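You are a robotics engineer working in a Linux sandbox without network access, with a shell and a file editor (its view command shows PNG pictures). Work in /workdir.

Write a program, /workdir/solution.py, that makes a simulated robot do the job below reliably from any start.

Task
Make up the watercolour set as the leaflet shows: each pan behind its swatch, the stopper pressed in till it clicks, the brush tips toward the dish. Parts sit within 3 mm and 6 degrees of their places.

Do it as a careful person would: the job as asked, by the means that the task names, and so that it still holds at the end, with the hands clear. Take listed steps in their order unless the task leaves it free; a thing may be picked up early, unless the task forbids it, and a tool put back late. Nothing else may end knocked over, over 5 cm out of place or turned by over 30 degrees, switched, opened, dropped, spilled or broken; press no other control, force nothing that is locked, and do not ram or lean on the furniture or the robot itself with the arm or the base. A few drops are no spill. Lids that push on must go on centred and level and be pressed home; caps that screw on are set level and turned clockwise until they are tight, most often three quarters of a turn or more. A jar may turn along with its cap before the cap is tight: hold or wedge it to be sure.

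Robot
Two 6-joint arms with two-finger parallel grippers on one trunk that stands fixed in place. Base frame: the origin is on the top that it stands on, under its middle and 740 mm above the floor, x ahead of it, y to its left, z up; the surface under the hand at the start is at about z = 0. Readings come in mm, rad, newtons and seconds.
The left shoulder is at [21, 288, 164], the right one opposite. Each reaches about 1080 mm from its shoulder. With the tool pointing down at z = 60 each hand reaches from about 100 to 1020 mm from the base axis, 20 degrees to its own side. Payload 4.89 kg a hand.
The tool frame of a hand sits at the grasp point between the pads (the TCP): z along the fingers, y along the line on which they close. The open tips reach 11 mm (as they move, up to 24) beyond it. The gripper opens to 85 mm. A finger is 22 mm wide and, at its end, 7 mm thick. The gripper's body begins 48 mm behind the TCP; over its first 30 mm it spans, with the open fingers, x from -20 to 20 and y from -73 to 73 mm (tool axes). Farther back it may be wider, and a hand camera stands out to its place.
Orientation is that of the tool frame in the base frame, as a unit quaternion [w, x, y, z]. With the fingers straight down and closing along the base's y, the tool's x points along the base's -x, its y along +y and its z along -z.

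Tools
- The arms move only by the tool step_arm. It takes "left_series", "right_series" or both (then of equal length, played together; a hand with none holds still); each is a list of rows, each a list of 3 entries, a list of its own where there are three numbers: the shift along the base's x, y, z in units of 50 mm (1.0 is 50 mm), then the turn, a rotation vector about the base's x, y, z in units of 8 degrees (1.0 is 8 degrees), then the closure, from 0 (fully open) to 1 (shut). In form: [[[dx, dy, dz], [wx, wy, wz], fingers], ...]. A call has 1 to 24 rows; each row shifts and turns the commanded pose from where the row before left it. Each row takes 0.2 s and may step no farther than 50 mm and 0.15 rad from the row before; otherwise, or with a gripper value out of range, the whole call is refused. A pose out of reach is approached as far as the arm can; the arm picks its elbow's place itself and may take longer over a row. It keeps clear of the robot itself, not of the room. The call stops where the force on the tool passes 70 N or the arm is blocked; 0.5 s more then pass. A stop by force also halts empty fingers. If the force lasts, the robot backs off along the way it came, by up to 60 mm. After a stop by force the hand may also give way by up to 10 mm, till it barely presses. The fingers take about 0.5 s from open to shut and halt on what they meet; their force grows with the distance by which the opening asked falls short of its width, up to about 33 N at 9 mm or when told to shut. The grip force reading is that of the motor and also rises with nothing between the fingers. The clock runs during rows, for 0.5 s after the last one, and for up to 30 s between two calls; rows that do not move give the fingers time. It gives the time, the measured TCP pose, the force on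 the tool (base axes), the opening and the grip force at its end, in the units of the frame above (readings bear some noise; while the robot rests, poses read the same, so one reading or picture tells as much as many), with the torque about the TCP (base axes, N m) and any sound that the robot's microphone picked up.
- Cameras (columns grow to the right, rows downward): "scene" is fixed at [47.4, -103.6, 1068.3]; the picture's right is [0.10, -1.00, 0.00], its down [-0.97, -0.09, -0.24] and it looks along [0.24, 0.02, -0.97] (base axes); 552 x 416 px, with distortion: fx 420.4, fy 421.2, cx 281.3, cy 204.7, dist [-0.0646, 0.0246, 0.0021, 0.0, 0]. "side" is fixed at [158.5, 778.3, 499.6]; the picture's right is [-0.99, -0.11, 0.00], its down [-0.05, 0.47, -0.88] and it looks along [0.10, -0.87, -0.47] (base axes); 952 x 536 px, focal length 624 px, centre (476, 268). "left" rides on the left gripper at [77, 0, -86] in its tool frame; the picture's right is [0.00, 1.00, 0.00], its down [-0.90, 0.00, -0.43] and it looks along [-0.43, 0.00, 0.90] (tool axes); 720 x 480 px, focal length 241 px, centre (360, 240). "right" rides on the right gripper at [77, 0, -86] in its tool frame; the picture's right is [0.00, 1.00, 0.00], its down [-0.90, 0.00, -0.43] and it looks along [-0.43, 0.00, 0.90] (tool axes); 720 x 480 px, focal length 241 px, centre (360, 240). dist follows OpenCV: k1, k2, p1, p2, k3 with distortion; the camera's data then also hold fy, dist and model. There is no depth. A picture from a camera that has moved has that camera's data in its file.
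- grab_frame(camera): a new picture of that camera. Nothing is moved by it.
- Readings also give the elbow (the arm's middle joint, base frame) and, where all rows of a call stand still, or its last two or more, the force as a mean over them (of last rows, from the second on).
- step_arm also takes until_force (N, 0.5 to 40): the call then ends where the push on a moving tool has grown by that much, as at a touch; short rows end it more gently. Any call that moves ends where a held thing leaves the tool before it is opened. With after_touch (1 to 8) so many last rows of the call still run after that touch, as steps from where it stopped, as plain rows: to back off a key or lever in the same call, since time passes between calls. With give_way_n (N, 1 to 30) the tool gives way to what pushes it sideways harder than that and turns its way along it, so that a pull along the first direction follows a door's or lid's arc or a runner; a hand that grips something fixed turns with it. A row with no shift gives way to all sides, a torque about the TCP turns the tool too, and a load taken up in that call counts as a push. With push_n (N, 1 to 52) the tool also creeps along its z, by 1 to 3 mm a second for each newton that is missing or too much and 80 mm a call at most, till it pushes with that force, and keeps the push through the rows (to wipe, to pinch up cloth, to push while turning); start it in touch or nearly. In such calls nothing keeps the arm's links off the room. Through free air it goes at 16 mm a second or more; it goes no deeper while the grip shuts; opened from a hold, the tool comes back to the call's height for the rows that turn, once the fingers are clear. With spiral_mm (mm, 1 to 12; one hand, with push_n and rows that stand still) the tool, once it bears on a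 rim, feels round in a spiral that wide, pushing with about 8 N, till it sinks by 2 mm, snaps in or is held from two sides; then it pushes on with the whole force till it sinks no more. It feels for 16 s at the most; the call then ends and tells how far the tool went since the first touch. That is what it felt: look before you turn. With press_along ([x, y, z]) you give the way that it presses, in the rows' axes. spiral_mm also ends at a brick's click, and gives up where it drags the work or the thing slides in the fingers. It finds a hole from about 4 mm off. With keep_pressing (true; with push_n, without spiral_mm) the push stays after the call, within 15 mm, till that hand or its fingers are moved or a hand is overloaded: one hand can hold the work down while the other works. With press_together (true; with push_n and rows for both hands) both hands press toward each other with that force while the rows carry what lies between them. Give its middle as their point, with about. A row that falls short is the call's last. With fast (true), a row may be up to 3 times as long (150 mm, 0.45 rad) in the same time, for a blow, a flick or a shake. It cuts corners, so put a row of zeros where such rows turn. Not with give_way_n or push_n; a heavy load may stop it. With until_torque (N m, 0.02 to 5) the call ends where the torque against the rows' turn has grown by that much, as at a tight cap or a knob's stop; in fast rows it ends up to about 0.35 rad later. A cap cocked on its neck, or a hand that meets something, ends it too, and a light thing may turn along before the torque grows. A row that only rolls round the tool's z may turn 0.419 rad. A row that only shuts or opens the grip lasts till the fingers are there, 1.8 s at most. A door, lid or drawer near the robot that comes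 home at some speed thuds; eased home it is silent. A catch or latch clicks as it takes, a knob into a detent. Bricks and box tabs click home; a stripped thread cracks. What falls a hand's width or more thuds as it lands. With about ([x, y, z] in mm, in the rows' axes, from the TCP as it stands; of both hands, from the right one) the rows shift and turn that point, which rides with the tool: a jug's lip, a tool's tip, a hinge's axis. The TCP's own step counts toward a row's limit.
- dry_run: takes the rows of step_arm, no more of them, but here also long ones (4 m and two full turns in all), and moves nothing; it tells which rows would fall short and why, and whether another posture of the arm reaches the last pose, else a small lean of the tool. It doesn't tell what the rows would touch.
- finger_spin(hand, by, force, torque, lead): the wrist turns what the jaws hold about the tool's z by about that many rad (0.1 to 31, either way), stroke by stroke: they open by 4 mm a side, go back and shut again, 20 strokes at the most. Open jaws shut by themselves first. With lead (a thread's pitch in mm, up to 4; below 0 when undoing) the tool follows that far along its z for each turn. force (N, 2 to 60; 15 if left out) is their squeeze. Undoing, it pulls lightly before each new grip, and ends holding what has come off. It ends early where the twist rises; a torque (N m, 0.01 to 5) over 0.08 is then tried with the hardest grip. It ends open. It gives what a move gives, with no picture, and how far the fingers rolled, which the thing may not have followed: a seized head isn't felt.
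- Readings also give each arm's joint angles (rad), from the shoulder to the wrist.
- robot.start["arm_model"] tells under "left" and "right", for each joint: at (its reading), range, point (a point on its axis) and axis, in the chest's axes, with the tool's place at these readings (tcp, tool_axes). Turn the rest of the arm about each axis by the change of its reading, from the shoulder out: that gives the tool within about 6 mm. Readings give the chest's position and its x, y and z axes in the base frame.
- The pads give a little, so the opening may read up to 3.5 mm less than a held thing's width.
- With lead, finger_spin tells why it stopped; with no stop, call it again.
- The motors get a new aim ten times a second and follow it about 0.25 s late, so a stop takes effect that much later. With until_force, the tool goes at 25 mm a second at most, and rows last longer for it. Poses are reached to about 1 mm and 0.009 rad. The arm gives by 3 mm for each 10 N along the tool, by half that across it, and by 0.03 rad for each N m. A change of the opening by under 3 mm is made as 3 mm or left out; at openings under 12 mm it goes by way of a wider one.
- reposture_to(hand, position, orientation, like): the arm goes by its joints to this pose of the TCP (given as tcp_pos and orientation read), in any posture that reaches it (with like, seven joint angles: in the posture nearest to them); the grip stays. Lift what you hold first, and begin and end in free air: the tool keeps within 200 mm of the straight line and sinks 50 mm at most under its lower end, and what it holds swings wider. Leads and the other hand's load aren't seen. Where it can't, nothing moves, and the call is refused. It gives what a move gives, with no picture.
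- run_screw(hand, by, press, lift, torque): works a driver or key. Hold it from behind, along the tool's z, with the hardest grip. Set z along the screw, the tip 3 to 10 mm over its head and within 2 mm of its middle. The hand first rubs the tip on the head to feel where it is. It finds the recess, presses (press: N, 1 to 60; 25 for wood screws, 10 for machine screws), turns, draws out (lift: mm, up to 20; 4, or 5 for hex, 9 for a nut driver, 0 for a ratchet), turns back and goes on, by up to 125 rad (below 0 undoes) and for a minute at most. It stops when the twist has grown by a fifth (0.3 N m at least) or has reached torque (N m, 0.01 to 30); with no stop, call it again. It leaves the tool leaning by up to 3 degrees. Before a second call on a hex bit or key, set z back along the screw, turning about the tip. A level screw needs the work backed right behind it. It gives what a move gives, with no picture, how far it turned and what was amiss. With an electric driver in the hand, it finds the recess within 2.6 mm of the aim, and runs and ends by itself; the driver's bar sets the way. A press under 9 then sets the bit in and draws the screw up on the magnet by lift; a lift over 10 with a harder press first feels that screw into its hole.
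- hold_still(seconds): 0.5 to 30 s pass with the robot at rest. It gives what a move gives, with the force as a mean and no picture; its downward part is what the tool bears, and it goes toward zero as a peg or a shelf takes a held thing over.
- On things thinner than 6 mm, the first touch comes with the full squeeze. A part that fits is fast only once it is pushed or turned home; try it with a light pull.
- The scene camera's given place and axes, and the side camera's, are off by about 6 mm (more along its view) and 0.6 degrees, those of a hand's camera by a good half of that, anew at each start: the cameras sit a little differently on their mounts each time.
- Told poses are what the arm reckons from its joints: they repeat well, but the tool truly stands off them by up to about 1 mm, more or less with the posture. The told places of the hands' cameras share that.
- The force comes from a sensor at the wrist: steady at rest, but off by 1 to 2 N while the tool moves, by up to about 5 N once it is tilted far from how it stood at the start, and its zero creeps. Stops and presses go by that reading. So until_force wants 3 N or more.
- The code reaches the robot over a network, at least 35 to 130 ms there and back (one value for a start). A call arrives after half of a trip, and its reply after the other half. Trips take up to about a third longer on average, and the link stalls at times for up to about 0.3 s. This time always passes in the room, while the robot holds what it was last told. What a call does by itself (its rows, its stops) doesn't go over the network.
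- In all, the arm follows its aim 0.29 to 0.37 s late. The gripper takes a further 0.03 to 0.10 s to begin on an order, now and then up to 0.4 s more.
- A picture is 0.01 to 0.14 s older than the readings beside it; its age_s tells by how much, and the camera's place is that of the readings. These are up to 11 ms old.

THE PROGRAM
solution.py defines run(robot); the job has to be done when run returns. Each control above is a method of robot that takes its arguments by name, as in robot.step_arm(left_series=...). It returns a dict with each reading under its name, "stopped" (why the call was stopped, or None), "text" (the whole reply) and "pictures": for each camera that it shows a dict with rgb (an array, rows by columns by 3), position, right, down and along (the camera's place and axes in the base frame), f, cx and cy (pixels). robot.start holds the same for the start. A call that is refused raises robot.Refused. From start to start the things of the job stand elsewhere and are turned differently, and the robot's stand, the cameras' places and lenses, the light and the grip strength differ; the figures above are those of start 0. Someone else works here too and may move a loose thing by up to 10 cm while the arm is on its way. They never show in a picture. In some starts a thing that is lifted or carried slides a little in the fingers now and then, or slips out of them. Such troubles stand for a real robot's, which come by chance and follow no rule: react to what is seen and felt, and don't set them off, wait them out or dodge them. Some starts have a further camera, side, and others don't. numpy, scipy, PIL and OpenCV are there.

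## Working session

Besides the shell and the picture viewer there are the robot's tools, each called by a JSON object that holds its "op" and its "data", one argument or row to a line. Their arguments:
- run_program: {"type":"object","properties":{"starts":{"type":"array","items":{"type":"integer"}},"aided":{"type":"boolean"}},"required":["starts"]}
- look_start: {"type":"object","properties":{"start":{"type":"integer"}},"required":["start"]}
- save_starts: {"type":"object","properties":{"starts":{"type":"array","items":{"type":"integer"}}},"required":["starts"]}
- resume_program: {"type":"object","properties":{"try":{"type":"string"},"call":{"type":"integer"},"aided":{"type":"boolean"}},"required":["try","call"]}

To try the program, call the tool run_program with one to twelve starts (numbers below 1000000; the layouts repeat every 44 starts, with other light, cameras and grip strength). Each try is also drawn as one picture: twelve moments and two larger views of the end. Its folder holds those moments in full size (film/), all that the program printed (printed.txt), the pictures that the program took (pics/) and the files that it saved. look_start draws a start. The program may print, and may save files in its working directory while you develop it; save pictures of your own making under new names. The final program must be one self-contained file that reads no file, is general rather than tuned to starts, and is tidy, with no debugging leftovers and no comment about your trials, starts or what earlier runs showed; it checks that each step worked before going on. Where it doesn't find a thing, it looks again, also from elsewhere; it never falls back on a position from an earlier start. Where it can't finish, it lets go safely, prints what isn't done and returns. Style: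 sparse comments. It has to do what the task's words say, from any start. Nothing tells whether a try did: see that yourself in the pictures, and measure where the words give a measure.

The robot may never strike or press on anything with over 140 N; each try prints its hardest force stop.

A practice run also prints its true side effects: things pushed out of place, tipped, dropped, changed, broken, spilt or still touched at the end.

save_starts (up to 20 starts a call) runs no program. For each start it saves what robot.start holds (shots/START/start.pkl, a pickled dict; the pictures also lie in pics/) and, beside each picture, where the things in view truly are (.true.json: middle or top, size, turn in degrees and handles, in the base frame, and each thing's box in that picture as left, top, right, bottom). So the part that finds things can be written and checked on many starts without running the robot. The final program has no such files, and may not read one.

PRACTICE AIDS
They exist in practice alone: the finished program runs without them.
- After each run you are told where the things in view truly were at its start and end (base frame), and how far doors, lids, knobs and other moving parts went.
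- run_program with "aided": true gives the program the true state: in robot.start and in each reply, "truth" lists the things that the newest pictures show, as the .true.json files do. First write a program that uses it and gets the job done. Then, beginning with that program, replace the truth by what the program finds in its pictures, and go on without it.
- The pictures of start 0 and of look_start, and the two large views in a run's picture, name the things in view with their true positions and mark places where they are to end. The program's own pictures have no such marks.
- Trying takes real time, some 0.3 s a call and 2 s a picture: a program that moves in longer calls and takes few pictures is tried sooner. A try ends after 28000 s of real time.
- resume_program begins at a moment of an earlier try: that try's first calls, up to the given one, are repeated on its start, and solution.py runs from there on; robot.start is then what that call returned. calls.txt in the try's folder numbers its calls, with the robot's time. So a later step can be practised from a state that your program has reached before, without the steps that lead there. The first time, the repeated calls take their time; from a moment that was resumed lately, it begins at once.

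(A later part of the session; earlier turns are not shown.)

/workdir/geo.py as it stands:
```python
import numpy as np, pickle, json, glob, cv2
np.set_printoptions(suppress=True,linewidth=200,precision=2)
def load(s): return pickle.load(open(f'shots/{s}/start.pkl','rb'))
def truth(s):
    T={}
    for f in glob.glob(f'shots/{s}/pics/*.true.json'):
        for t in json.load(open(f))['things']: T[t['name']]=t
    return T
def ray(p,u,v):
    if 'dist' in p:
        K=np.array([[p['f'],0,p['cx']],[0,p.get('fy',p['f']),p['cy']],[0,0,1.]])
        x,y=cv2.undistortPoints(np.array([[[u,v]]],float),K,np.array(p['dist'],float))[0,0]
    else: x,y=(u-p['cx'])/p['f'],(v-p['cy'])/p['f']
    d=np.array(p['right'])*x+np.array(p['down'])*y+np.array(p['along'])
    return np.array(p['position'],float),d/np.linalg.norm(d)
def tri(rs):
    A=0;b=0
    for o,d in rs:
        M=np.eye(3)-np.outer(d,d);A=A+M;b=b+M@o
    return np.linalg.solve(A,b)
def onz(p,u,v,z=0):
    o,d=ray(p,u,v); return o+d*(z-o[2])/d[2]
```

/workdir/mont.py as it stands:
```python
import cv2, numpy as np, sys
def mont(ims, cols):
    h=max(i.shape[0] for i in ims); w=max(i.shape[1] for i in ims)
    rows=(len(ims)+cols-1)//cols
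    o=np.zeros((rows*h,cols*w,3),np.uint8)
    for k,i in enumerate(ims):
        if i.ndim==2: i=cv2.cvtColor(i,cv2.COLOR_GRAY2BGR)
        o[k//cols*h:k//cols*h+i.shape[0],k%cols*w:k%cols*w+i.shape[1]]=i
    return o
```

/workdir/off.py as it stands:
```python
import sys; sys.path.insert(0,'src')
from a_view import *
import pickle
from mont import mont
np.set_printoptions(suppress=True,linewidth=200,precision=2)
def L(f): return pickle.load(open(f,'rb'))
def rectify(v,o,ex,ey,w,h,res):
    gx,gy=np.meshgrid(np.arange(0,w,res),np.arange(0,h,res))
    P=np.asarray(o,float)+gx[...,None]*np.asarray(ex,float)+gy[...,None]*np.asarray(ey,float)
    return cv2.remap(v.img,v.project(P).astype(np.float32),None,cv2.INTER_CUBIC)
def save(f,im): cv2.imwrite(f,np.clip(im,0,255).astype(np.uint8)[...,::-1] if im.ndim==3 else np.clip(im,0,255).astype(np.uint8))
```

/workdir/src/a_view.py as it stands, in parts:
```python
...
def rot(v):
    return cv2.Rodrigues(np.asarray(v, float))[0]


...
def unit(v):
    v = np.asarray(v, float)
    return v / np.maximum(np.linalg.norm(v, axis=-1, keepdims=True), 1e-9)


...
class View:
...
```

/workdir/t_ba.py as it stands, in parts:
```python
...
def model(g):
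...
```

{"op": "run_program", "data": {
  "starts": [1,5,9,11,14,15,19,20,25,30]
}}

```text
start 1: the program ran to its end; ended at 43 s after 32 calls; force stops 0; side effects: none; picture: runs/006_start1/film.png
truly, at the start (base frame, mm): yellow paint pan middle [130.0, 183.0, 8.0], turned -52.0 degrees; orange paint pan middle [128.0, 234.0, 8.0], turned -81.0 degrees; red paint pan middle [316.0, 284.0, 8.0], turned -91.0 degrees; pink paint pan middle [247.0, 380.0, 8.0], turned -85.0 degrees; purple paint pan middle [367.0, 184.0, 8.0], turned -5.0 degrees; blue paint pan middle [197.0, 387.0, 8.0], turned -101.0 degrees; teal paint pan middle [262.0, 280.0, 8.0], turned -63.0 degrees; green paint pan middle [308.0, 183.0, 8.0], turned -118.0 degrees; beige paint pan middle [177.0, 281.0, 8.0], turned -101.0 degrees; brown paint pan middle [256.0, 337.0, 8.0], turned -88.0 degrees; grey paint pan middle [210.0, 169.0, 8.0], turned -114.0 degrees; black paint pan middle [222.0, 231.0, 8.0], turned -131.0 degrees; mixing dish middle [91.0, -235.0, 9.0], turned -93.0 degrees; water pot middle [34.0, -155.0, 21.0], turned 70.0 degrees; brush rest middle [118.0, 65.0, 12.0], turned -164.0 degrees; small cane brush middle [343.0, -252.0, 24.0], turned -90.0 degrees
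truly, at the end (base frame, mm): yellow paint pan middle [130.0, 183.0, 8.0], turned -52.0 degrees; orange paint pan middle [128.0, 234.0, 8.0], turned -81.0 degrees; red paint pan middle [316.0, 284.0, 8.0], turned -91.0 degrees; pink paint pan middle [247.0, 380.0, 8.0], turned -85.0 degrees; purple paint pan middle [367.0, 184.0, 8.0], turned -5.0 degrees; blue paint pan middle [197.0, 387.0, 8.0], turned -101.0 degrees; teal paint pan middle [262.0, 280.0, 8.0], turned -63.0 degrees; green paint pan middle [308.0, 183.0, 8.0], turned -118.0 degrees; beige paint pan middle [177.0, 281.0, 8.0], turned -101.0 degrees; brown paint pan middle [256.0, 337.0, 8.0], turned -88.0 degrees; grey paint pan middle [210.0, 169.0, 8.0], turned -114.0 degrees; black paint pan middle [222.0, 231.0, 8.0], turned -131.0 degrees; mixing dish middle [91.0, -235.0, 9.0], turned -93.0 degrees; water pot middle [34.0, -155.0, 21.0], turned 70.0 degrees; brush rest middle [118.0, 65.0, 12.0], turned -164.0 degrees; small cane brush middle [343.0, -252.0, 24.0], turned -90.0 degrees

start 5: the program ran to its end; ended at 43 s after 32 calls; force stops 0; side effects: none; picture: runs/006_start5/film.png
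truly, at the start (base frame, mm): yellow paint pan middle [294.0, 214.0, 8.0], turned -80.0 degrees; orange paint pan middle [108.0, 161.0, 8.0], turned -77.0 degrees; red paint pan middle [429.0, 299.0, 8.0], turned -93.0 degrees; pink paint pan middle [320.0, 381.0, 8.0], turned -7.0 degrees; purple paint pan middle [250.0, 278.0, 8.0], turned -57.0 degrees; blue paint pan middle [124.0, 325.0, 8.0], turned -82.0 degrees; teal paint pan middle [313.0, 333.0, 8.0], turned -69.0 degrees; green paint pan middle [418.0, 217.0, 8.0], turned -103.0 degrees; beige paint pan middle [215.0, 358.0, 8.0], turned -73.0 degrees; brown paint pan middle [445.0, 400.0, 8.0], turned -101.0 degrees; grey paint pan middle [347.0, 218.0, 8.0], turned -133.0 degrees; black paint pan middle [199.0, 289.0, 8.0], turned -94.0 degrees; mixing dish middle [176.0, -235.0, 9.0], turned 140.0 degrees; water pot middle [257.0, -366.0, 21.0], turned 145.0 degrees; brush rest middle [323.0, -156.0, 12.0], turned -73.0 degrees; small cane brush middle [393.0, -202.0, 24.0], turned -90.0 degrees
truly, at the end (base frame, mm): yellow paint pan middle [294.0, 214.0, 8.0], turned -80.0 degrees; orange paint pan middle [108.0, 161.0, 8.0], turned -77.0 degrees; red paint pan middle [429.0, 299.0, 8.0], turned -93.0 degrees; pink paint pan middle [320.0, 381.0, 8.0], turned -7.0 degrees; purple paint pan middle [250.0, 278.0, 8.0], turned -57.0 degrees; blue paint pan middle [124.0, 325.0, 8.0], turned -82.0 degrees; teal paint pan middle [313.0, 333.0, 8.0], turned -69.0 degrees; green paint pan middle [418.0, 217.0, 8.0], turned -103.0 degrees; beige paint pan middle [215.0, 358.0, 8.0], turned -73.0 degrees; brown paint pan middle [445.0, 400.0, 8.0], turned -101.0 degrees; grey paint pan middle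 [347.0, 218.0, 8.0], turned -133.0 degrees; black paint pan middle [199.0, 289.0, 8.0], turned -94.0 degrees; mixing dish middle [176.0, -235.0, 9.0], turned 140.0 degrees; water pot middle [257.0, -366.0, 21.0], turned 145.0 degrees; brush rest middle [323.0, -156.0, 12.0], turned -73.0 degrees; small cane brush middle [393.0, -202.0, 24.0], turned -90.0 degrees

start 9: the program ran to its end; ended at 43 s after 32 calls; force stops 0; side effects: none; picture: runs/006_start9/film.png
truly, at the start (base frame, mm): yellow paint pan middle [350.0, 137.0, 8.0], turned -97.0 degrees; orange paint pan middle [202.0, 164.0, 8.0], turned -88.0 degrees; red paint pan middle [418.0, 234.0, 8.0], turned -75.0 degrees; pink paint pan middle [348.0, 324.0, 8.0], turned -85.0 degrees; purple paint pan middle [433.0, 121.0, 8.0], turned 76.0 degrees; blue paint pan middle [230.0, 245.0, 8.0], turned -79.0 degrees; teal paint pan middle [348.0, 270.0, 8.0], turned -115.0 degrees; green paint pan middle [450.0, 172.0, 8.0], turned -128.0 degrees; beige paint pan middle [294.0, 254.0, 8.0], turned -86.0 degrees; brown paint pan middle [471.0, 305.0, 8.0], turned -90.0 degrees; black paint pan middle [300.0, 213.0, 8.0], turned -76.0 degrees; mixing dish middle [243.0, -327.0, 9.0], turned 175.0 degrees; water pot middle [189.0, -403.0, 21.0], turned 40.0 degrees; brush rest middle [196.0, -183.0, 12.0], turned 17.0 degrees; small cane brush middle [443.0, -302.0, 24.0], turned -90.0 degrees; brush rest middle [467.0, -443.0, 12.0], turned -18.0 degrees
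truly, at the end (base frame, mm): yellow paint pan middle [350.0, 137.0, 8.0], turned -97.0 degrees; orange paint pan middle [202.0, 164.0, 8.0], turned -88.0 degrees; red paint pan middle [418.0, 234.0, 8.0], turned -75.0 degrees; pink paint pan middle [348.0, 324.0, 8.0], turned -85.0 degrees; purple paint pan middle [433.0, 121.0, 8.0], turned 76.0 degrees; blue paint pan middle [230.0, 245.0, 8.0], turned -79.0 degrees; teal paint pan middle [348.0, 270.0, 8.0], turned -115.0 degrees; green paint pan middle [450.0, 172.0, 8.0], turned -128.0 degrees; beige paint pan middle [294.0, 254.0, 8.0], turned -86.0 degrees; brown paint pan middle [471.0, 305.0, 8.0], turned -90.0 degrees; grey paint pan middle [153.0, 59.0, 8.0], turned -94.0 degrees; black paint pan middle [300.0, 213.0, 8.0], turned -76.0 degrees; mixing dish middle [243.0, -327.0, 9.0], turned 175.0 degrees; water pot middle [189.0, -403.0, 21.0], turned 40.0 degrees; brush rest middle [196.0, -183.0, 12.0], turned 17.0 degrees; small cane brush middle [443.0, -302.0, 24.0], turned -90.0 degrees

start 11: the program ran to its end; ended at 41 s after 32 calls; force stops 0; side effects: none; picture: runs/006_start11/film.png
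truly, at the start (base frame, mm): yellow paint pan middle [186.0, 168.0, 8.0], turned -89.0 degrees; orange paint pan middle [128.0, 182.0, 8.0], turned -94.0 degrees; red paint pan middle [404.0, 290.0, 8.0], turned -99.0 degrees; pink paint pan middle [289.0, 330.0, 8.0], turned 172.0 degrees; purple paint pan middle [339.0, 161.0, 8.0], turned -71.0 degrees; blue paint pan middle [239.0, 328.0, 8.0], turned -88.0 degrees; teal paint pan middle [229.0, 246.0, 8.0], turned -88.0 degrees; green paint pan middle [378.0, 212.0, 8.0], turned 31.0 degrees; beige paint pan middle [136.0, 237.0, 8.0], turned -84.0 degrees; brown paint pan middle [356.0, 340.0, 8.0], turned -95.0 degrees; grey paint pan middle [161.0, 91.0, 8.0], turned -107.0 degrees; black paint pan middle [246.0, 177.0, 8.0], turned -67.0 degrees; mixing dish middle [151.0, -285.0, 9.0], turned -101.0 degrees; water pot middle [87.0, 31.0, 21.0], turned 87.0 degrees; brush rest middle [178.0, -398.0, 12.0], turned -8.0 degrees; small cane brush middle [393.0, -252.0, 24.0], turned -90.0 degrees
truly, at the end (base frame, mm): yellow paint pan middle [186.0, 168.0, 8.0], turned -89.0 degrees; orange paint pan middle [128.0, 182.0, 8.0], turned -94.0 degrees; red paint pan middle [404.0, 290.0, 8.0], turned -99.0 degrees; pink paint pan middle [289.0, 330.0, 8.0], turned 172.0 degrees; purple paint pan middle [339.0, 161.0, 8.0], turned -71.0 degrees; blue paint pan middle [239.0, 328.0, 8.0], turned -88.0 degrees; teal paint pan middle [229.0, 246.0, 8.0], turned -88.0 degrees; green paint pan middle [378.0, 212.0, 8.0], turned 31.0 degrees; beige paint pan middle [136.0, 237.0, 8.0], turned -84.0 degrees; brown paint pan middle [356.0, 340.0, 8.0], turned -95.0 degrees; grey paint pan middle [161.0,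 91.0, 8.0], turned -107.0 degrees; black paint pan middle [246.0, 177.0, 8.0], turned -67.0 degrees; mixing dish middle [151.0, -285.0, 9.0], turned -101.0 degrees; water pot middle [87.0, 31.0, 21.0], turned 87.0 degrees; brush rest middle [178.0, -398.0, 12.0], turned -8.0 degrees; small cane brush middle [393.0, -252.0, 24.0], turned -90.0 degrees

start 14: the program ran to its end; ended at 42 s after 32 calls; force stops 0; side effects: none; picture: runs/006_start14/film.png
truly, at the start (base frame, mm): yellow paint pan middle [257.0, 165.0, 8.0], turned 12.0 degrees; orange paint pan middle [132.0, 240.0, 8.0], turned -79.0 degrees; red paint pan middle [319.0, 273.0, 8.0], turned -89.0 degrees; pink paint pan middle [228.0, 378.0, 8.0], turned -94.0 degrees; purple paint pan middle [353.0, 185.0, 8.0], turned 35.0 degrees; blue paint pan middle [136.0, 322.0, 8.0], turned -122.0 degrees; teal paint pan middle [198.0, 241.0, 8.0], turned -86.0 degrees; green paint pan middle [268.0, 274.0, 8.0], turned -79.0 degrees; beige paint pan middle [202.0, 319.0, 8.0], turned -73.0 degrees; brown paint pan middle [297.0, 372.0, 8.0], turned -113.0 degrees; grey paint pan middle [128.0, 44.0, 8.0], turned -134.0 degrees; black paint pan middle [171.0, 192.0, 8.0], turned -124.0 degrees; mixing dish middle [179.0, -338.0, 9.0], turned -90.0 degrees; water pot middle [110.0, 167.0, 21.0], turned -142.0 degrees; brush rest middle [16.0, -136.0, 12.0], turned 135.0 degrees; small cane brush middle [343.0, -252.0, 24.0], turned -90.0 degrees
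truly, at the end (base frame, mm): yellow paint pan middle [257.0, 165.0, 8.0], turned 12.0 degrees; orange paint pan middle [132.0, 240.0, 8.0], turned -79.0 degrees; red paint pan middle [319.0, 273.0, 8.0], turned -89.0 degrees; pink paint pan middle [228.0, 378.0, 8.0], turned -94.0 degrees; purple paint pan middle [353.0, 185.0, 8.0], turned 35.0 degrees; blue paint pan middle [136.0, 322.0, 8.0], turned -122.0 degrees; teal paint pan middle [198.0, 241.0, 8.0], turned -86.0 degrees; green paint pan middle [268.0, 274.0, 8.0], turned -79.0 degrees; beige paint pan middle [202.0, 319.0, 8.0], turned -73.0 degrees; brown paint pan middle [297.0, 372.0, 8.0], turned -113.0 degrees; grey paint pan middle [128.0, 44.0, 8.0], turned -134.0 degrees; black paint pan middle [171.0, 192.0, 8.0], turned -124.0 degrees; mixing dish middle [179.0, -338.0, 9.0], turned -90.0 degrees; water pot middle [110.0, 167.0, 21.0], turned -142.0 degrees; brush rest middle [16.0, -136.0, 12.0], turned 135.0 degrees; small cane brush middle [343.0, -252.0, 24.0], turned -90.0 degrees

start 15: the program ran to its end; ended at 44 s after 32 calls; force stops 0; side effects: none; picture: runs/006_start15/film.png
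truly, at the start (base frame, mm): yellow paint pan middle [167.0, 92.0, 8.0], turned -59.0 degrees; orange paint pan middle [178.0, 167.0, 8.0], turned -89.0 degrees; red paint pan middle [371.0, 333.0, 8.0], turned -97.0 degrees; pink paint pan middle [348.0, 432.0, 8.0], turned -103.0 degrees; purple paint pan middle [306.0, 225.0, 8.0], turned -108.0 degrees; blue paint pan middle [207.0, 394.0, 8.0], turned -86.0 degrees; teal paint pan middle [310.0, 345.0, 8.0], turned -7.0 degrees; green paint pan middle [362.0, 241.0, 8.0], turned -146.0 degrees; beige paint pan middle [204.0, 289.0, 8.0], turned -128.0 degrees; brown paint pan middle [414.0, 379.0, 8.0], turned 103.0 degrees; grey paint pan middle [110.0, 135.0, 8.0], turned 82.0 degrees; black paint pan middle [264.0, 286.0, 8.0], turned -89.0 degrees; mixing dish middle [111.0, -159.0, 9.0], turned -119.0 degrees; water pot middle [559.0, -169.0, 21.0], turned -126.0 degrees; brush rest middle [242.0, -174.0, 12.0], turned -144.0 degrees; small cane brush middle [393.0, -202.0, 24.0], turned -90.0 degrees
truly, at the end (base frame, mm): yellow paint pan middle [167.0, 92.0, 8.0], turned -59.0 degrees; orange paint pan middle [178.0, 167.0, 8.0], turned -89.0 degrees; red paint pan middle [371.0, 333.0, 8.0], turned -97.0 degrees; pink paint pan middle [348.0, 432.0, 8.0], turned -103.0 degrees; purple paint pan middle [306.0, 225.0, 8.0], turned -108.0 degrees; blue paint pan middle [207.0, 394.0, 8.0], turned -86.0 degrees; teal paint pan middle [310.0, 345.0, 8.0], turned -7.0 degrees; green paint pan middle [362.0, 241.0, 8.0], turned -146.0 degrees; beige paint pan middle [204.0, 289.0, 8.0], turned -128.0 degrees; brown paint pan middle [414.0, 379.0, 8.0], turned 103.0 degrees; grey paint pan middle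 [110.0, 135.0, 8.0], turned 82.0 degrees; black paint pan middle [264.0, 286.0, 8.0], turned -89.0 degrees; mixing dish middle [111.0, -159.0, 9.0], turned -119.0 degrees; water pot middle [559.0, -169.0, 21.0], turned -126.0 degrees; brush rest middle [242.0, -174.0, 12.0], turned -144.0 degrees; small cane brush middle [393.0, -202.0, 24.0], turned -90.0 degrees
STOP stopped in row 12 (right hand): the arm was blocked (forearm on something outside); the commanded pose is now the measured one
right to [ 380. -400.  330.] err [-1.1 15.4 -1.9] [0.46 0.23 0.23] t 41.2 pics [] F [0.2, 0.1, -0.1] open 85.1 0.0

start 19: the program ran to its end; ended at 44 s after 32 calls; force stops 0; side effects: none; picture: runs/006_start19/film.png
truly, at the start (base frame, mm): yellow paint pan middle [319.0, 161.0, 8.0], turned -98.0 degrees; orange paint pan middle [157.0, 235.0, 8.0], turned -86.0 degrees; red paint pan middle [353.0, 292.0, 8.0], turned -92.0 degrees; pink paint pan middle [168.0, 311.0, 8.0], turned -95.0 degrees; purple paint pan middle [382.0, 179.0, 8.0], turned -63.0 degrees; blue paint pan middle [294.0, 388.0, 8.0], turned -117.0 degrees; teal paint pan middle [282.0, 314.0, 8.0], turned -95.0 degrees; green paint pan middle [387.0, 240.0, 8.0], turned -92.0 degrees; beige paint pan middle [231.0, 324.0, 8.0], turned -112.0 degrees; brown paint pan middle [358.0, 342.0, 8.0], turned 15.0 degrees; grey paint pan middle [162.0, 172.0, 8.0], turned 151.0 degrees; black paint pan middle [271.0, 243.0, 8.0], turned -117.0 degrees; mixing dish middle [164.0, -314.0, 9.0], turned -108.0 degrees; water pot middle [160.0, 77.0, 21.0], turned 157.0 degrees; brush rest middle [71.0, -303.0, 12.0], turned -108.0 degrees; small cane brush middle [393.0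, -252.0, 24.0], turned -90.0 degrees
truly, at the end (base frame, mm): yellow paint pan middle [319.0, 161.0, 8.0], turned -98.0 degrees; orange paint pan middle [157.0, 235.0, 8.0], turned -86.0 degrees; red paint pan middle [353.0, 292.0, 8.0], turned -92.0 degrees; pink paint pan middle [168.0, 311.0, 8.0], turned -95.0 degrees; purple paint pan middle [382.0, 179.0, 8.0], turned -63.0 degrees; blue paint pan middle [294.0, 388.0, 8.0], turned -117.0 degrees; teal paint pan middle [282.0, 314.0, 8.0], turned -95.0 degrees; green paint pan middle [387.0, 240.0, 8.0], turned -92.0 degrees; beige paint pan middle [231.0, 324.0, 8.0], turned -112.0 degrees; brown paint pan middle [358.0, 342.0, 8.0], turned 15.0 degrees; grey paint pan middle [162.0, 172.0, 8.0], turned 151.0 degrees; black paint pan middle [271.0, 243.0, 8.0], turned -117.0 degrees; mixing dish middle [164.0, -314.0, 9.0], turned -108.0 degrees; water pot middle [160.0, 77.0, 21.0], turned 157.0 degrees; brush rest middle [71.0, -303.0, 12.0], turned -108.0 degrees; small cane brush middle [393.0, -252.0, 24.0], turned -90.0 degrees

start 20: the program ran to its end; ended at 44 s after 32 calls; force stops 0; side effects: none; picture: runs/006_start20/film.png
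truly, at the start (base frame, mm): yellow paint pan middle [178.0, 46.0, 8.0], turned -58.0 degrees; orange paint pan middle [112.0, 48.0, 8.0], turned -98.0 degrees; red paint pan middle [488.0, 221.0, 8.0], turned -84.0 degrees; pink paint pan middle [399.0, 238.0, 8.0], turned -93.0 degrees; purple paint pan middle [378.0, 113.0, 8.0], turned -70.0 degrees; blue paint pan middle [239.0, 322.0, 8.0], turned -114.0 degrees; teal paint pan middle [184.0, 124.0, 8.0], turned -96.0 degrees; green paint pan middle [300.0, 117.0, 8.0], turned -120.0 degrees; beige paint pan middle [162.0, 241.0, 8.0], turned -109.0 degrees; brown paint pan middle [293.0, 328.0, 8.0], turned -91.0 degrees; grey paint pan middle [236.0, 149.0, 8.0], turned -85.0 degrees; black paint pan middle [323.0, 173.0, 8.0], turned -83.0 degrees; mixing dish middle [243.0, -399.0, 9.0], turned -99.0 degrees; water pot middle [336.0, -481.0, 21.0], turned 22.0 degrees; brush rest middle [196.0, -460.0, 12.0], turned 94.0 degrees; small cane brush middle [393.0, -302.0, 24.0], turned -90.0 degrees
truly, at the end (base frame, mm): yellow paint pan middle [178.0, 46.0, 8.0], turned -58.0 degrees; orange paint pan middle [112.0, 48.0, 8.0], turned -98.0 degrees; red paint pan middle [488.0, 221.0, 8.0], turned -84.0 degrees; pink paint pan middle [399.0, 238.0, 8.0], turned -93.0 degrees; purple paint pan middle [378.0, 113.0, 8.0], turned -70.0 degrees; blue paint pan middle [239.0, 322.0, 8.0], turned -114.0 degrees; teal paint pan middle [184.0, 124.0, 8.0], turned -96.0 degrees; green paint pan middle [300.0, 117.0, 8.0], turned -120.0 degrees; beige paint pan middle [162.0, 241.0, 8.0], turned -109.0 degrees; brown paint pan middle [293.0, 328.0, 8.0], turned -91.0 degrees; grey paint pan middle [236.0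, 149.0, 8.0], turned -85.0 degrees; black paint pan middle [323.0, 173.0, 8.0], turned -83.0 degrees; mixing dish middle [243.0, -399.0, 9.0], turned -99.0 degrees; water pot middle [336.0, -481.0, 21.0], turned 22.0 degrees; brush rest middle [196.0, -460.0, 12.0], turned 94.0 degrees; small cane brush middle [393.0, -302.0, 24.0], turned -90.0 degrees

start 25: the program ran to its end; ended at 46 s after 32 calls; force stops 0; side effects: none; picture: runs/006_start25/film.png
truly, at the start (base frame, mm): yellow paint pan middle [319.0, 124.0, 8.0], turned -97.0 degrees; orange paint pan middle [180.0, 172.0, 8.0], turned -69.0 degrees; red paint pan middle [420.0, 218.0, 8.0], turned -77.0 degrees; pink paint pan middle [204.0, 332.0, 8.0], turned 94.0 degrees; purple paint pan middle [395.0, 115.0, 8.0], turned -96.0 degrees; blue paint pan middle [146.0, 235.0, 8.0], turned -101.0 degrees; teal paint pan middle [241.0, 192.0, 8.0], turned -93.0 degrees; green paint pan middle [291.0, 227.0, 8.0], turned -79.0 degrees; beige paint pan middle [120.0, 190.0, 8.0], turned -74.0 degrees; brown paint pan middle [343.0, 234.0, 8.0], turned -54.0 degrees; grey paint pan middle [153.0, 107.0, 8.0], turned -126.0 degrees; black paint pan middle [346.0, 185.0, 8.0], turned -94.0 degrees; mixing dish middle [188.0, -342.0, 9.0], turned -79.0 degrees; water pot middle [352.0, -468.0, 21.0], turned 101.0 degrees; brush rest middle [576.0, -351.0, 12.0], turned -138.0 degrees; small cane brush middle [393.0, -302.0, 24.0], turned -90.0 degrees
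truly, at the end (base frame, mm): yellow paint pan middle [319.0, 124.0, 8.0], turned -97.0 degrees; orange paint pan middle [180.0, 172.0, 8.0], turned -69.0 degrees; red paint pan middle [420.0, 218.0, 8.0], turned -77.0 degrees; pink paint pan middle [204.0, 332.0, 8.0], turned 94.0 degrees; purple paint pan middle [395.0, 115.0, 8.0], turned -96.0 degrees; blue paint pan middle [146.0, 235.0, 8.0], turned -101.0 degrees; teal paint pan middle [241.0, 192.0, 8.0], turned -93.0 degrees; green paint pan middle [291.0, 227.0, 8.0], turned -79.0 degrees; beige paint pan middle [120.0, 190.0, 8.0], turned -74.0 degrees; brown paint pan middle [343.0, 234.0, 8.0], turned -54.0 degrees; grey paint pan middle [153.0, 107.0, 8.0], turned -126.0 degrees; black paint pan middle [346.0, 185.0, 8.0], turned -94.0 degrees; mixing dish middle [188.0, -342.0, 9.0], turned -79.0 degrees; water pot middle [352.0, -468.0, 21.0], turned 101.0 degrees; brush rest middle [576.0, -351.0, 12.0], turned -138.0 degrees; small cane brush middle [393.0, -302.0, 24.0], turned -90.0 degrees

start 30: the program ran to its end; ended at 44 s after 32 calls; force stops 0; side effects: none; picture: runs/006_start30/film.png
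truly, at the start (base frame, mm): yellow paint pan middle [342.0, 231.0, 8.0], turned -95.0 degrees; orange paint pan middle [178.0, 223.0, 8.0], turned -83.0 degrees; red paint pan middle [465.0, 337.0, 8.0], turned -127.0 degrees; pink paint pan middle [482.0, 399.0, 8.0], turned -56.0 degrees; purple paint pan middle [497.0, 173.0, 8.0], turned -74.0 degrees; blue paint pan middle [221.0, 399.0, 8.0], turned -131.0 degrees; teal paint pan middle [337.0, 328.0, 8.0], turned 82.0 degrees; green paint pan middle [416.0, 249.0, 8.0], turned -101.0 degrees; beige paint pan middle [197.0, 342.0, 8.0], turned 134.0 degrees; brown paint pan middle [317.0, 401.0, 8.0], turned -102.0 degrees; grey paint pan middle [159.0, 145.0, 8.0], turned -100.0 degrees; black paint pan middle [230.0, 170.0, 8.0], turned -121.0 degrees; mixing dish middle [384.0, -197.0, 9.0], turned -88.0 degrees; water pot middle [191.0, 93.0, 21.0], turned 80.0 degrees; brush rest middle [491.0, 109.0, 12.0], turned 120.0 degrees; small cane brush middle [443.0, -202.0, 24.0], turned -90.0 degrees
truly, at the end (base frame, mm): yellow paint pan middle [342.0, 231.0, 8.0], turned -95.0 degrees; orange paint pan middle [178.0, 223.0, 8.0], turned -83.0 degrees; red paint pan middle [465.0, 337.0, 8.0], turned -127.0 degrees; pink paint pan middle [482.0, 399.0, 8.0], turned -56.0 degrees; purple paint pan middle [497.0, 173.0, 8.0], turned -74.0 degrees; blue paint pan middle [221.0, 399.0, 8.0], turned -131.0 degrees; teal paint pan middle [337.0, 328.0, 8.0], turned 82.0 degrees; green paint pan middle [416.0, 249.0, 8.0], turned -101.0 degrees; beige paint pan middle [197.0, 342.0, 8.0], turned 134.0 degrees; brown paint pan middle [317.0, 401.0, 8.0], turned -102.0 degrees; grey paint pan middle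 [159.0, 145.0, 8.0], turned -100.0 degrees; black paint pan middle [230.0, 170.0, 8.0], turned -121.0 degrees; mixing dish middle [384.0, -197.0, 9.0], turned -88.0 degrees; water pot middle [191.0, 93.0, 21.0], turned 80.0 degrees; brush rest middle [491.0, 109.0, 12.0], turned 120.0 degrees; small cane brush middle [443.0, -202.0, 24.0], turned -90.0 degrees
STOP stopped in row 12 (right hand): the arm was blocked (forearm on something outside); the commanded pose is now the measured one
right to [ 380. -400.  330.] err [-1.4 13.9 -1.6] [ 0.   -0.11  0.  ] t 41.2 pics [] F [0.0, -1.2, -0.6] open 85.2 0.1
```

```bash
cd /workdir; ls runs; cat runs/0*/printed.txt | grep -c STOP
```

```text
003_start0
004_start0
005_start0
006_start1
006_start11
006_start14
006_start15
006_start19
006_start20
006_start25
006_start30
006_start5
006_start9
3
```

```bash
cd /workdir; cat > src/c_kin.py <<'E'
class Chain:
    """One arm's joints, from the model that the robot gives."""

    def __init__(self, model, chest, chest_axes):
        keep = [i for i, a in enumerate(model['axis']) if np.linalg.norm(a) > 0.5]
        B = np.asarray(chest_axes, float)
        self.keep = keep
        self.q0 = np.asarray(model['at'], float)[keep]
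        self.range = np.asarray(model['range'], float)[keep]
        self.point = np.asarray(model['point'], float)[keep] @ B + chest
        self.axis = unit(np.asarray(model['axis'], float)[keep] @ B)
        self.tcp = np.asarray(model['tcp'], float) @ B + chest
        self.tool = Rotation.from_matrix((np.asarray(model['tool_axes'], float) @ B).T).as_matrix()

    def forward(self, q):
        R, t = np.eye(3), np.zeros(3)
        points, axes = np.empty((6, 3)), np.empty((6, 3))
        for i in range(6):
            points[i], axes[i] = R @ self.point[i] + t, R @ self.axis[i]
            R = R @ rot(self.axis[i] * (q[i] - self.q0[i]))
            t = points[i] - R @ self.point[i]
        return R @ self.tcp + t, R @ self.tool, points, axes

    def inverse(self, p, R, q):
        q = np.array(q, float)
        for _ in range(25):
            p1, R1, points, axes = self.forward(q)
            err = np.r_[p - p1, 200 * cv2.Rodrigues(R @ R1.T)[0].ravel()]
            if np.abs(err).max() < 0.5:
                return q
            J = np.r_[np.cross(axes, p1 - points).T, 200 * axes.T]
            dq = np.linalg.solve(J.T @ J + 20 * np.eye(6), J.T @ err)
            q += dq / max(1, np.abs(dq).max() / 0.4)
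        return None
E
cat >> off.py <<'E'
exec(open('src/c_kin.py').read())
E
python3 -c "
from off import *
import geo
for s,tcp in ((15,[378.9,-384.6,328.1]),(30,[378.6,-386.1,328.4])):
    d=geo.load(s); c=Chain(d['arm_model']['right'],d['chest position'],d['chest axes'])
    q=c.inverse(np.array(tcp),np.diag([-1.,1,-1]),c.q0); print(q); print(c.forward(q)[2])
for s in (1,5,9,11,14,15,19,20,25,30):
    v=View(L(f'runs/006_start{s}/s6.pkl'))
    im=rectify(v,[330,-450,0],[0,-1,0],[-1,0,0],300,100,1).mean(0); g=im[:,1]/im[:,0]
    print(s,geo.truth(s)['small cane brush']['centre'],-450-np.argmin(np.diff(cv2.GaussianBlur(g,(0,0),2).ravel())))
ims=[]
for s in (3,7,8,5):
    ims.append(geo.load(s)['pictures']['scene']['rgb'])
ims.append(geo.load(1)['pictures']['side']['rgb'][:416,200:752]);ims.append(geo.load(2)['pictures']['side']['rgb'][:416,200:752])
save('v/m.png',mont(ims,3))
for s in range(32): p=geo.load(s)['pictures']; print(s,p['scene']['position'],p['side']['position'],end=' | ')
"
```

```text
[-0.32 -0.49  1.98  1.49  1.57 -0.32]
[[  60.1  -420.1   164.1 ]
 [ 103.41 -289.14  164.1 ]
 [-126.99 -350.86  539.52]
 [ 244.07 -473.58  569.94]
 [ 283.99 -353.02  569.94]
 [ 378.92 -384.41  469.95]]
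[-0.33 -0.49  1.98  1.49  1.57 -0.33]
[[  59.9  -419.8   163.9 ]
 [ 104.12 -289.06  163.9 ]
 [-126.95 -349.23  539.2 ]
 [ 243.21 -474.38  570.45]
 [ 283.9  -354.02  570.45]
 [ 378.67 -386.17  470.5 ]]
1 [343.0, -252.0, 24.0] -578
5 [393.0, -202.0, 24.0] -528
9 [443.0, -302.0, 24.0] -618
11 [393.0, -252.0, 24.0] -593
14 [343.0, -252.0, 24.0] -575
15 [393.0, -202.0, 24.0] -524
19 [393.0, -252.0, 24.0] -577
20 [393.0, -302.0, 24.0] -626
25 [393.0, -302.0, 24.0] -629
30 [443.0, -202.0, 24.0] -535
0 [  47.4 -103.6 1068.3] [158.5 778.3 499.6] | 1 [418.7 783.4 727.8] [ -96.2 -101.5 1065.8] | 2 [248.6 770.2 677.1] [ -40.8   15.9 1016.4] | 3 [ 24.  719.4 617.9] [624.3 717.6 494.5] | 4 [ 501.4 1086.9 1385.7] [-447.7 1309.3  814.8] | 5 [ -54.9 -180.2 1123.9] [605.2 976.7 383.8] | 6 [323.7 880.2 713.8] [  33.6  -51.9 1091.8] | 7 [ -4.1 691.7 685.8] [ 266.6 1227.6  376.7] | 8 [  56.9 -110.6 1091.1] [527.6 844.9 442.7] | 9 [ 249.4  750.2 1149. ] [-342.4 1394.9  662.5] | 10 [ 95.9 779.4 724.4] [ 187.6 1629.4  715.9] | 11 [ 325.5 1031.9  840.5] [   4.9  -15.  1059.4] | 12 [ -33.5  -48.4 1130.1] [486.5 881.7 544.5] | 13 [140.2 792.5 632.7] [ 529.2 1531.9  773. ] | 14 [-93.5 -19.  842. ] [394.5 922.3 392.8] | 15 [ -57.3 -105.4 1041.7] [486.4 911.8 492.2] | 16 [101.7 616.5 647. ] [591.6 697.2 317.6] | 17 [ 273.6 1029.5  862.3] [ -83.3   45.3 1061.1] | 18 [247.9 857.8 608.2] [ 129.9 -164.4 1031.2] | 19 [183.8 853.3 638.1] [ -93.5   27.7 1065.9] | 20 [ 508.4  961.9 1489.6] [  49.2  -90.3 1109.7] | 21 [ 232.4  888.3 1048.5] [ -1.9 773.4 491.8] | 22 [373.4 715.9 608.9] [  12.3   21.3 1047.7] | 23 [ 253.6 1382.  1215.8] [181.  903.  550.2] | 24 [ 62.5 788.8 727.9] [ 443.2 1261.8  583.7] | 25 [  39.5  -55.2 1108.3] [155.1 798.  541.3] | 26 [207.9 688.5 647. ] [  73.9  -48.7 1035.7] | 27 [465.3 672.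  649.4] [  70.9  -60.2 1061.5] | 28 [ 183.5  854.1 1064.6] [ 45.9 831.4 373.1] | 29 [  36.3  -97.2 1090.9] [105.2 876.  392.4] | 30 [ 71.6 786.3 698. ] [  96.2 -157.9 1040.8] | 31 [ 25.2 712.4 712.1] [ 481.4 1157.1  695.4] | 
```

View /workdir/v/m.png

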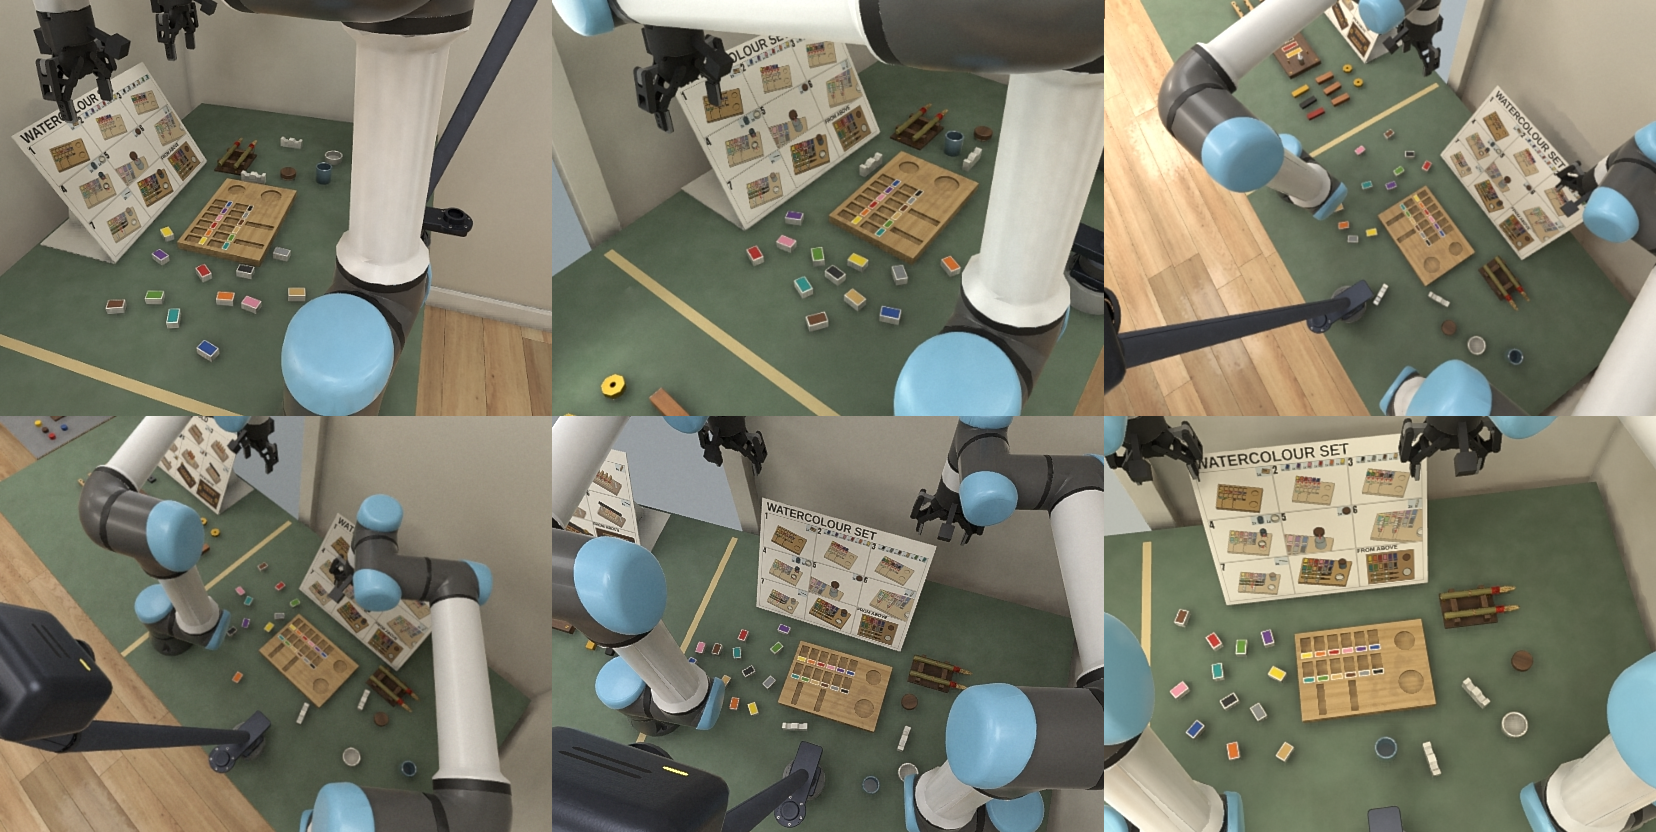

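```bash
cd /workdir; cat > t_mast.py <<'E'
from off import *
import geo, itertools
def proj(p,P):
    q=(P-np.array(p['position']))@np.array([p['right'],p['down'],p['along']]).T; x=q[:,:2]/q[:,2:]
    if 'dist' in p:
        r2=(x**2).sum(1,keepdims=True); x=x*(1+p['dist'][0]*r2+p['dist'][1]*r2**2)
    return x*p['f']+[p['cx'],p['cy']]
pics=[L('runs/004_start0/mast0.pkl'),L('runs/005_start0/s3.pkl'),L('runs/005_start0/s0.pkl'),L('runs/005_start0/s6.pkl'),geo.load(5)['pictures']['scene'],geo.load(8)['pictures']['scene'],geo.load(4)['pictures']['side'],geo.load(9)['pictures']['side']]
ims=[]
a=np.linspace(0,2*np.pi,30)
for p in pics:
    c=proj(p,np.array([[0,0,60.]]))[0]; S=3
    M=np.array([[S,0,180-c[0]*S],[0,S,180-c[1]*S]]); im=cv2.convertScaleAbs(cv2.warpAffine(p['rgb'],M,(360,360),flags=cv2.INTER_CUBIC),alpha=1.6)
    def line(P,col): cv2.polylines(im,[(proj(p,np.array(P,float))*S+M[:,2]).astype(np.int32)],False,col,1)
    for z in (0,50): line(np.c_[50*np.cos(a),50*np.sin(a),0*a+z],(255,0,0))
    for z in (50,90): line([[60,25,z],[60,-25,z],[-110,-25,z],[-110,25,z],[60,25,z]],(255,255,0))
    line([[0,0,90],[-250,0,700]],(0,255,255))
    ims.append(im)
save('v/m.png',mont(ims,4))
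E
python3 t_mast.py
```

```text
(no output)
```

View /workdir/v/m.png

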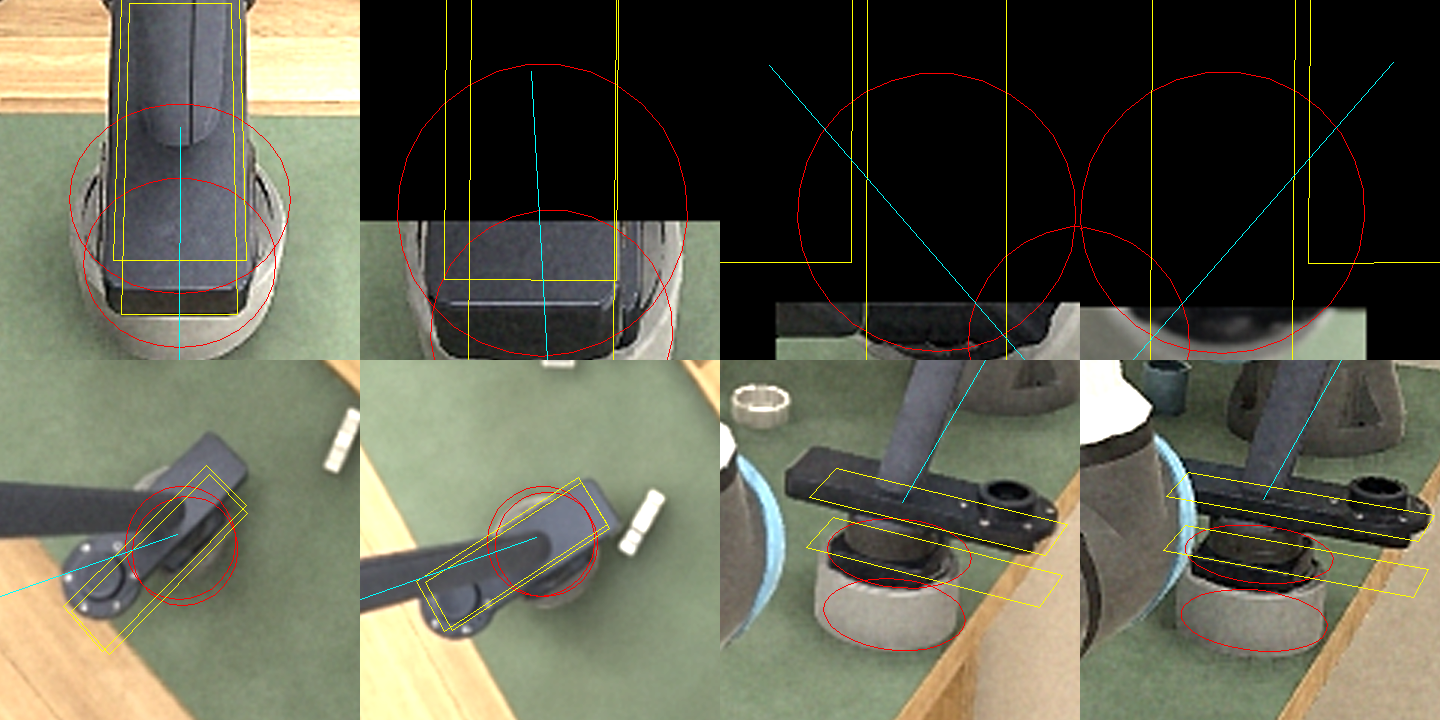

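```bash
cd /workdir; cat > t_col.py <<'E'
from off import *
import geo,glob
runs={0:'runs/005_start0'}; runs.update({s:f'runs/006_start{s}' for s in (1,5,9,11,14,15,19,20,25,30)})
for s,D in runs.items():
    out=[]
    for ks in ((0,1,2,3,5),(6,7,8,9,11)):
        t=[]
        for k in ks:
            im=L(f'{D}/s{k}.pkl')['rgb'].astype(float); px=im[:280].reshape(-1,3); g=px[(px[:,1]>px[:,0]*1.03)&(px[:,1]>px[:,2]*1.03)]
            t.append(np.median(g,0))
        t=np.array(t); f=np.array([np.median(L(f'{D}/s{k}.pkl')['rgb'][455:470,340:380].reshape(-1,3),0)[1] for k in ks])
        out.append(f"{t.mean(0).round()} G:{t[:,1]} a:{np.log(t[:,0]/t[:,1]).std():.3f}")
    print(s,*out)
ims=[]
for s in (1,9,14,15,20,30):
    ims.append(L(f'{runs[s]}/s3.pkl')['rgb'][::-1,::-1][100:]); ims.append(L(f'{runs[s]}/s6.pkl')['rgb'][::-1,::-1][100:])
save('v/m.png',cv2.resize(mont(ims,3),None,fx=0.8,fy=0.8,interpolation=cv2.INTER_AREA))
E
python3 t_col.py
```

```text
0 [ 99. 110.  90.] G:[107. 123. 121.  97. 100.] a:0.002 [89. 98. 81.] G:[ 88.  87. 102. 107. 107.] a:0.005
1 [80. 92. 77.] G:[ 95. 100.  90.  89.  85.] a:0.005 [73. 81. 65.] G:[83. 76. 80. 89. 75.] a:0.008
5 [88. 96. 76.] G:[105.  99.  95.  93.  87.] a:0.004 [85. 89. 69.] G:[87. 85. 92. 87. 93.] a:0.004
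9 [88. 93. 75.] G:[ 97. 100.  88.  92.  90.] a:0.005 [82. 90. 72.] G:[90. 80. 91. 98. 92.] a:0.002
11 [ 95. 103.  84.] G:[102. 116.  98.  98. 102.] a:0.007 [85. 89. 72.] G:[92. 77. 96. 94. 88.] a:0.004
14 [82. 91. 75.] G:[92. 95. 91. 88. 90.] a:0.007 [84. 91. 73.] G:[ 82.  88.  94. 104.  87.] a:0.004
15 [81. 90. 75.] G:[90. 99. 84. 91. 84.] a:0.004 [62. 69. 58.] G:[75. 67. 66. 73. 62.] a:0.006
19 [85. 93. 76.] G:[98. 98. 93. 83. 93.] a:0.005 [88. 92. 74.] G:[ 92.  86.  91. 105.  87.] a:0.006
20 [ 95. 108.  88.] G:[114. 109. 106. 105. 106.] a:0.004 [85. 94. 75.] G:[ 94.  88.  98. 102.  89.] a:0.003
25 [90. 97. 77.] G:[101. 108.  93.  88.  95.] a:0.007 [82. 97. 81.] G:[ 90.  90.  96. 109.  99.] a:0.008
30 [88. 99. 85.] G:[105. 105.  97.  92.  94.] a:0.002 [74. 82. 70.] G:[84. 75. 83. 86. 81.] a:0.005
```

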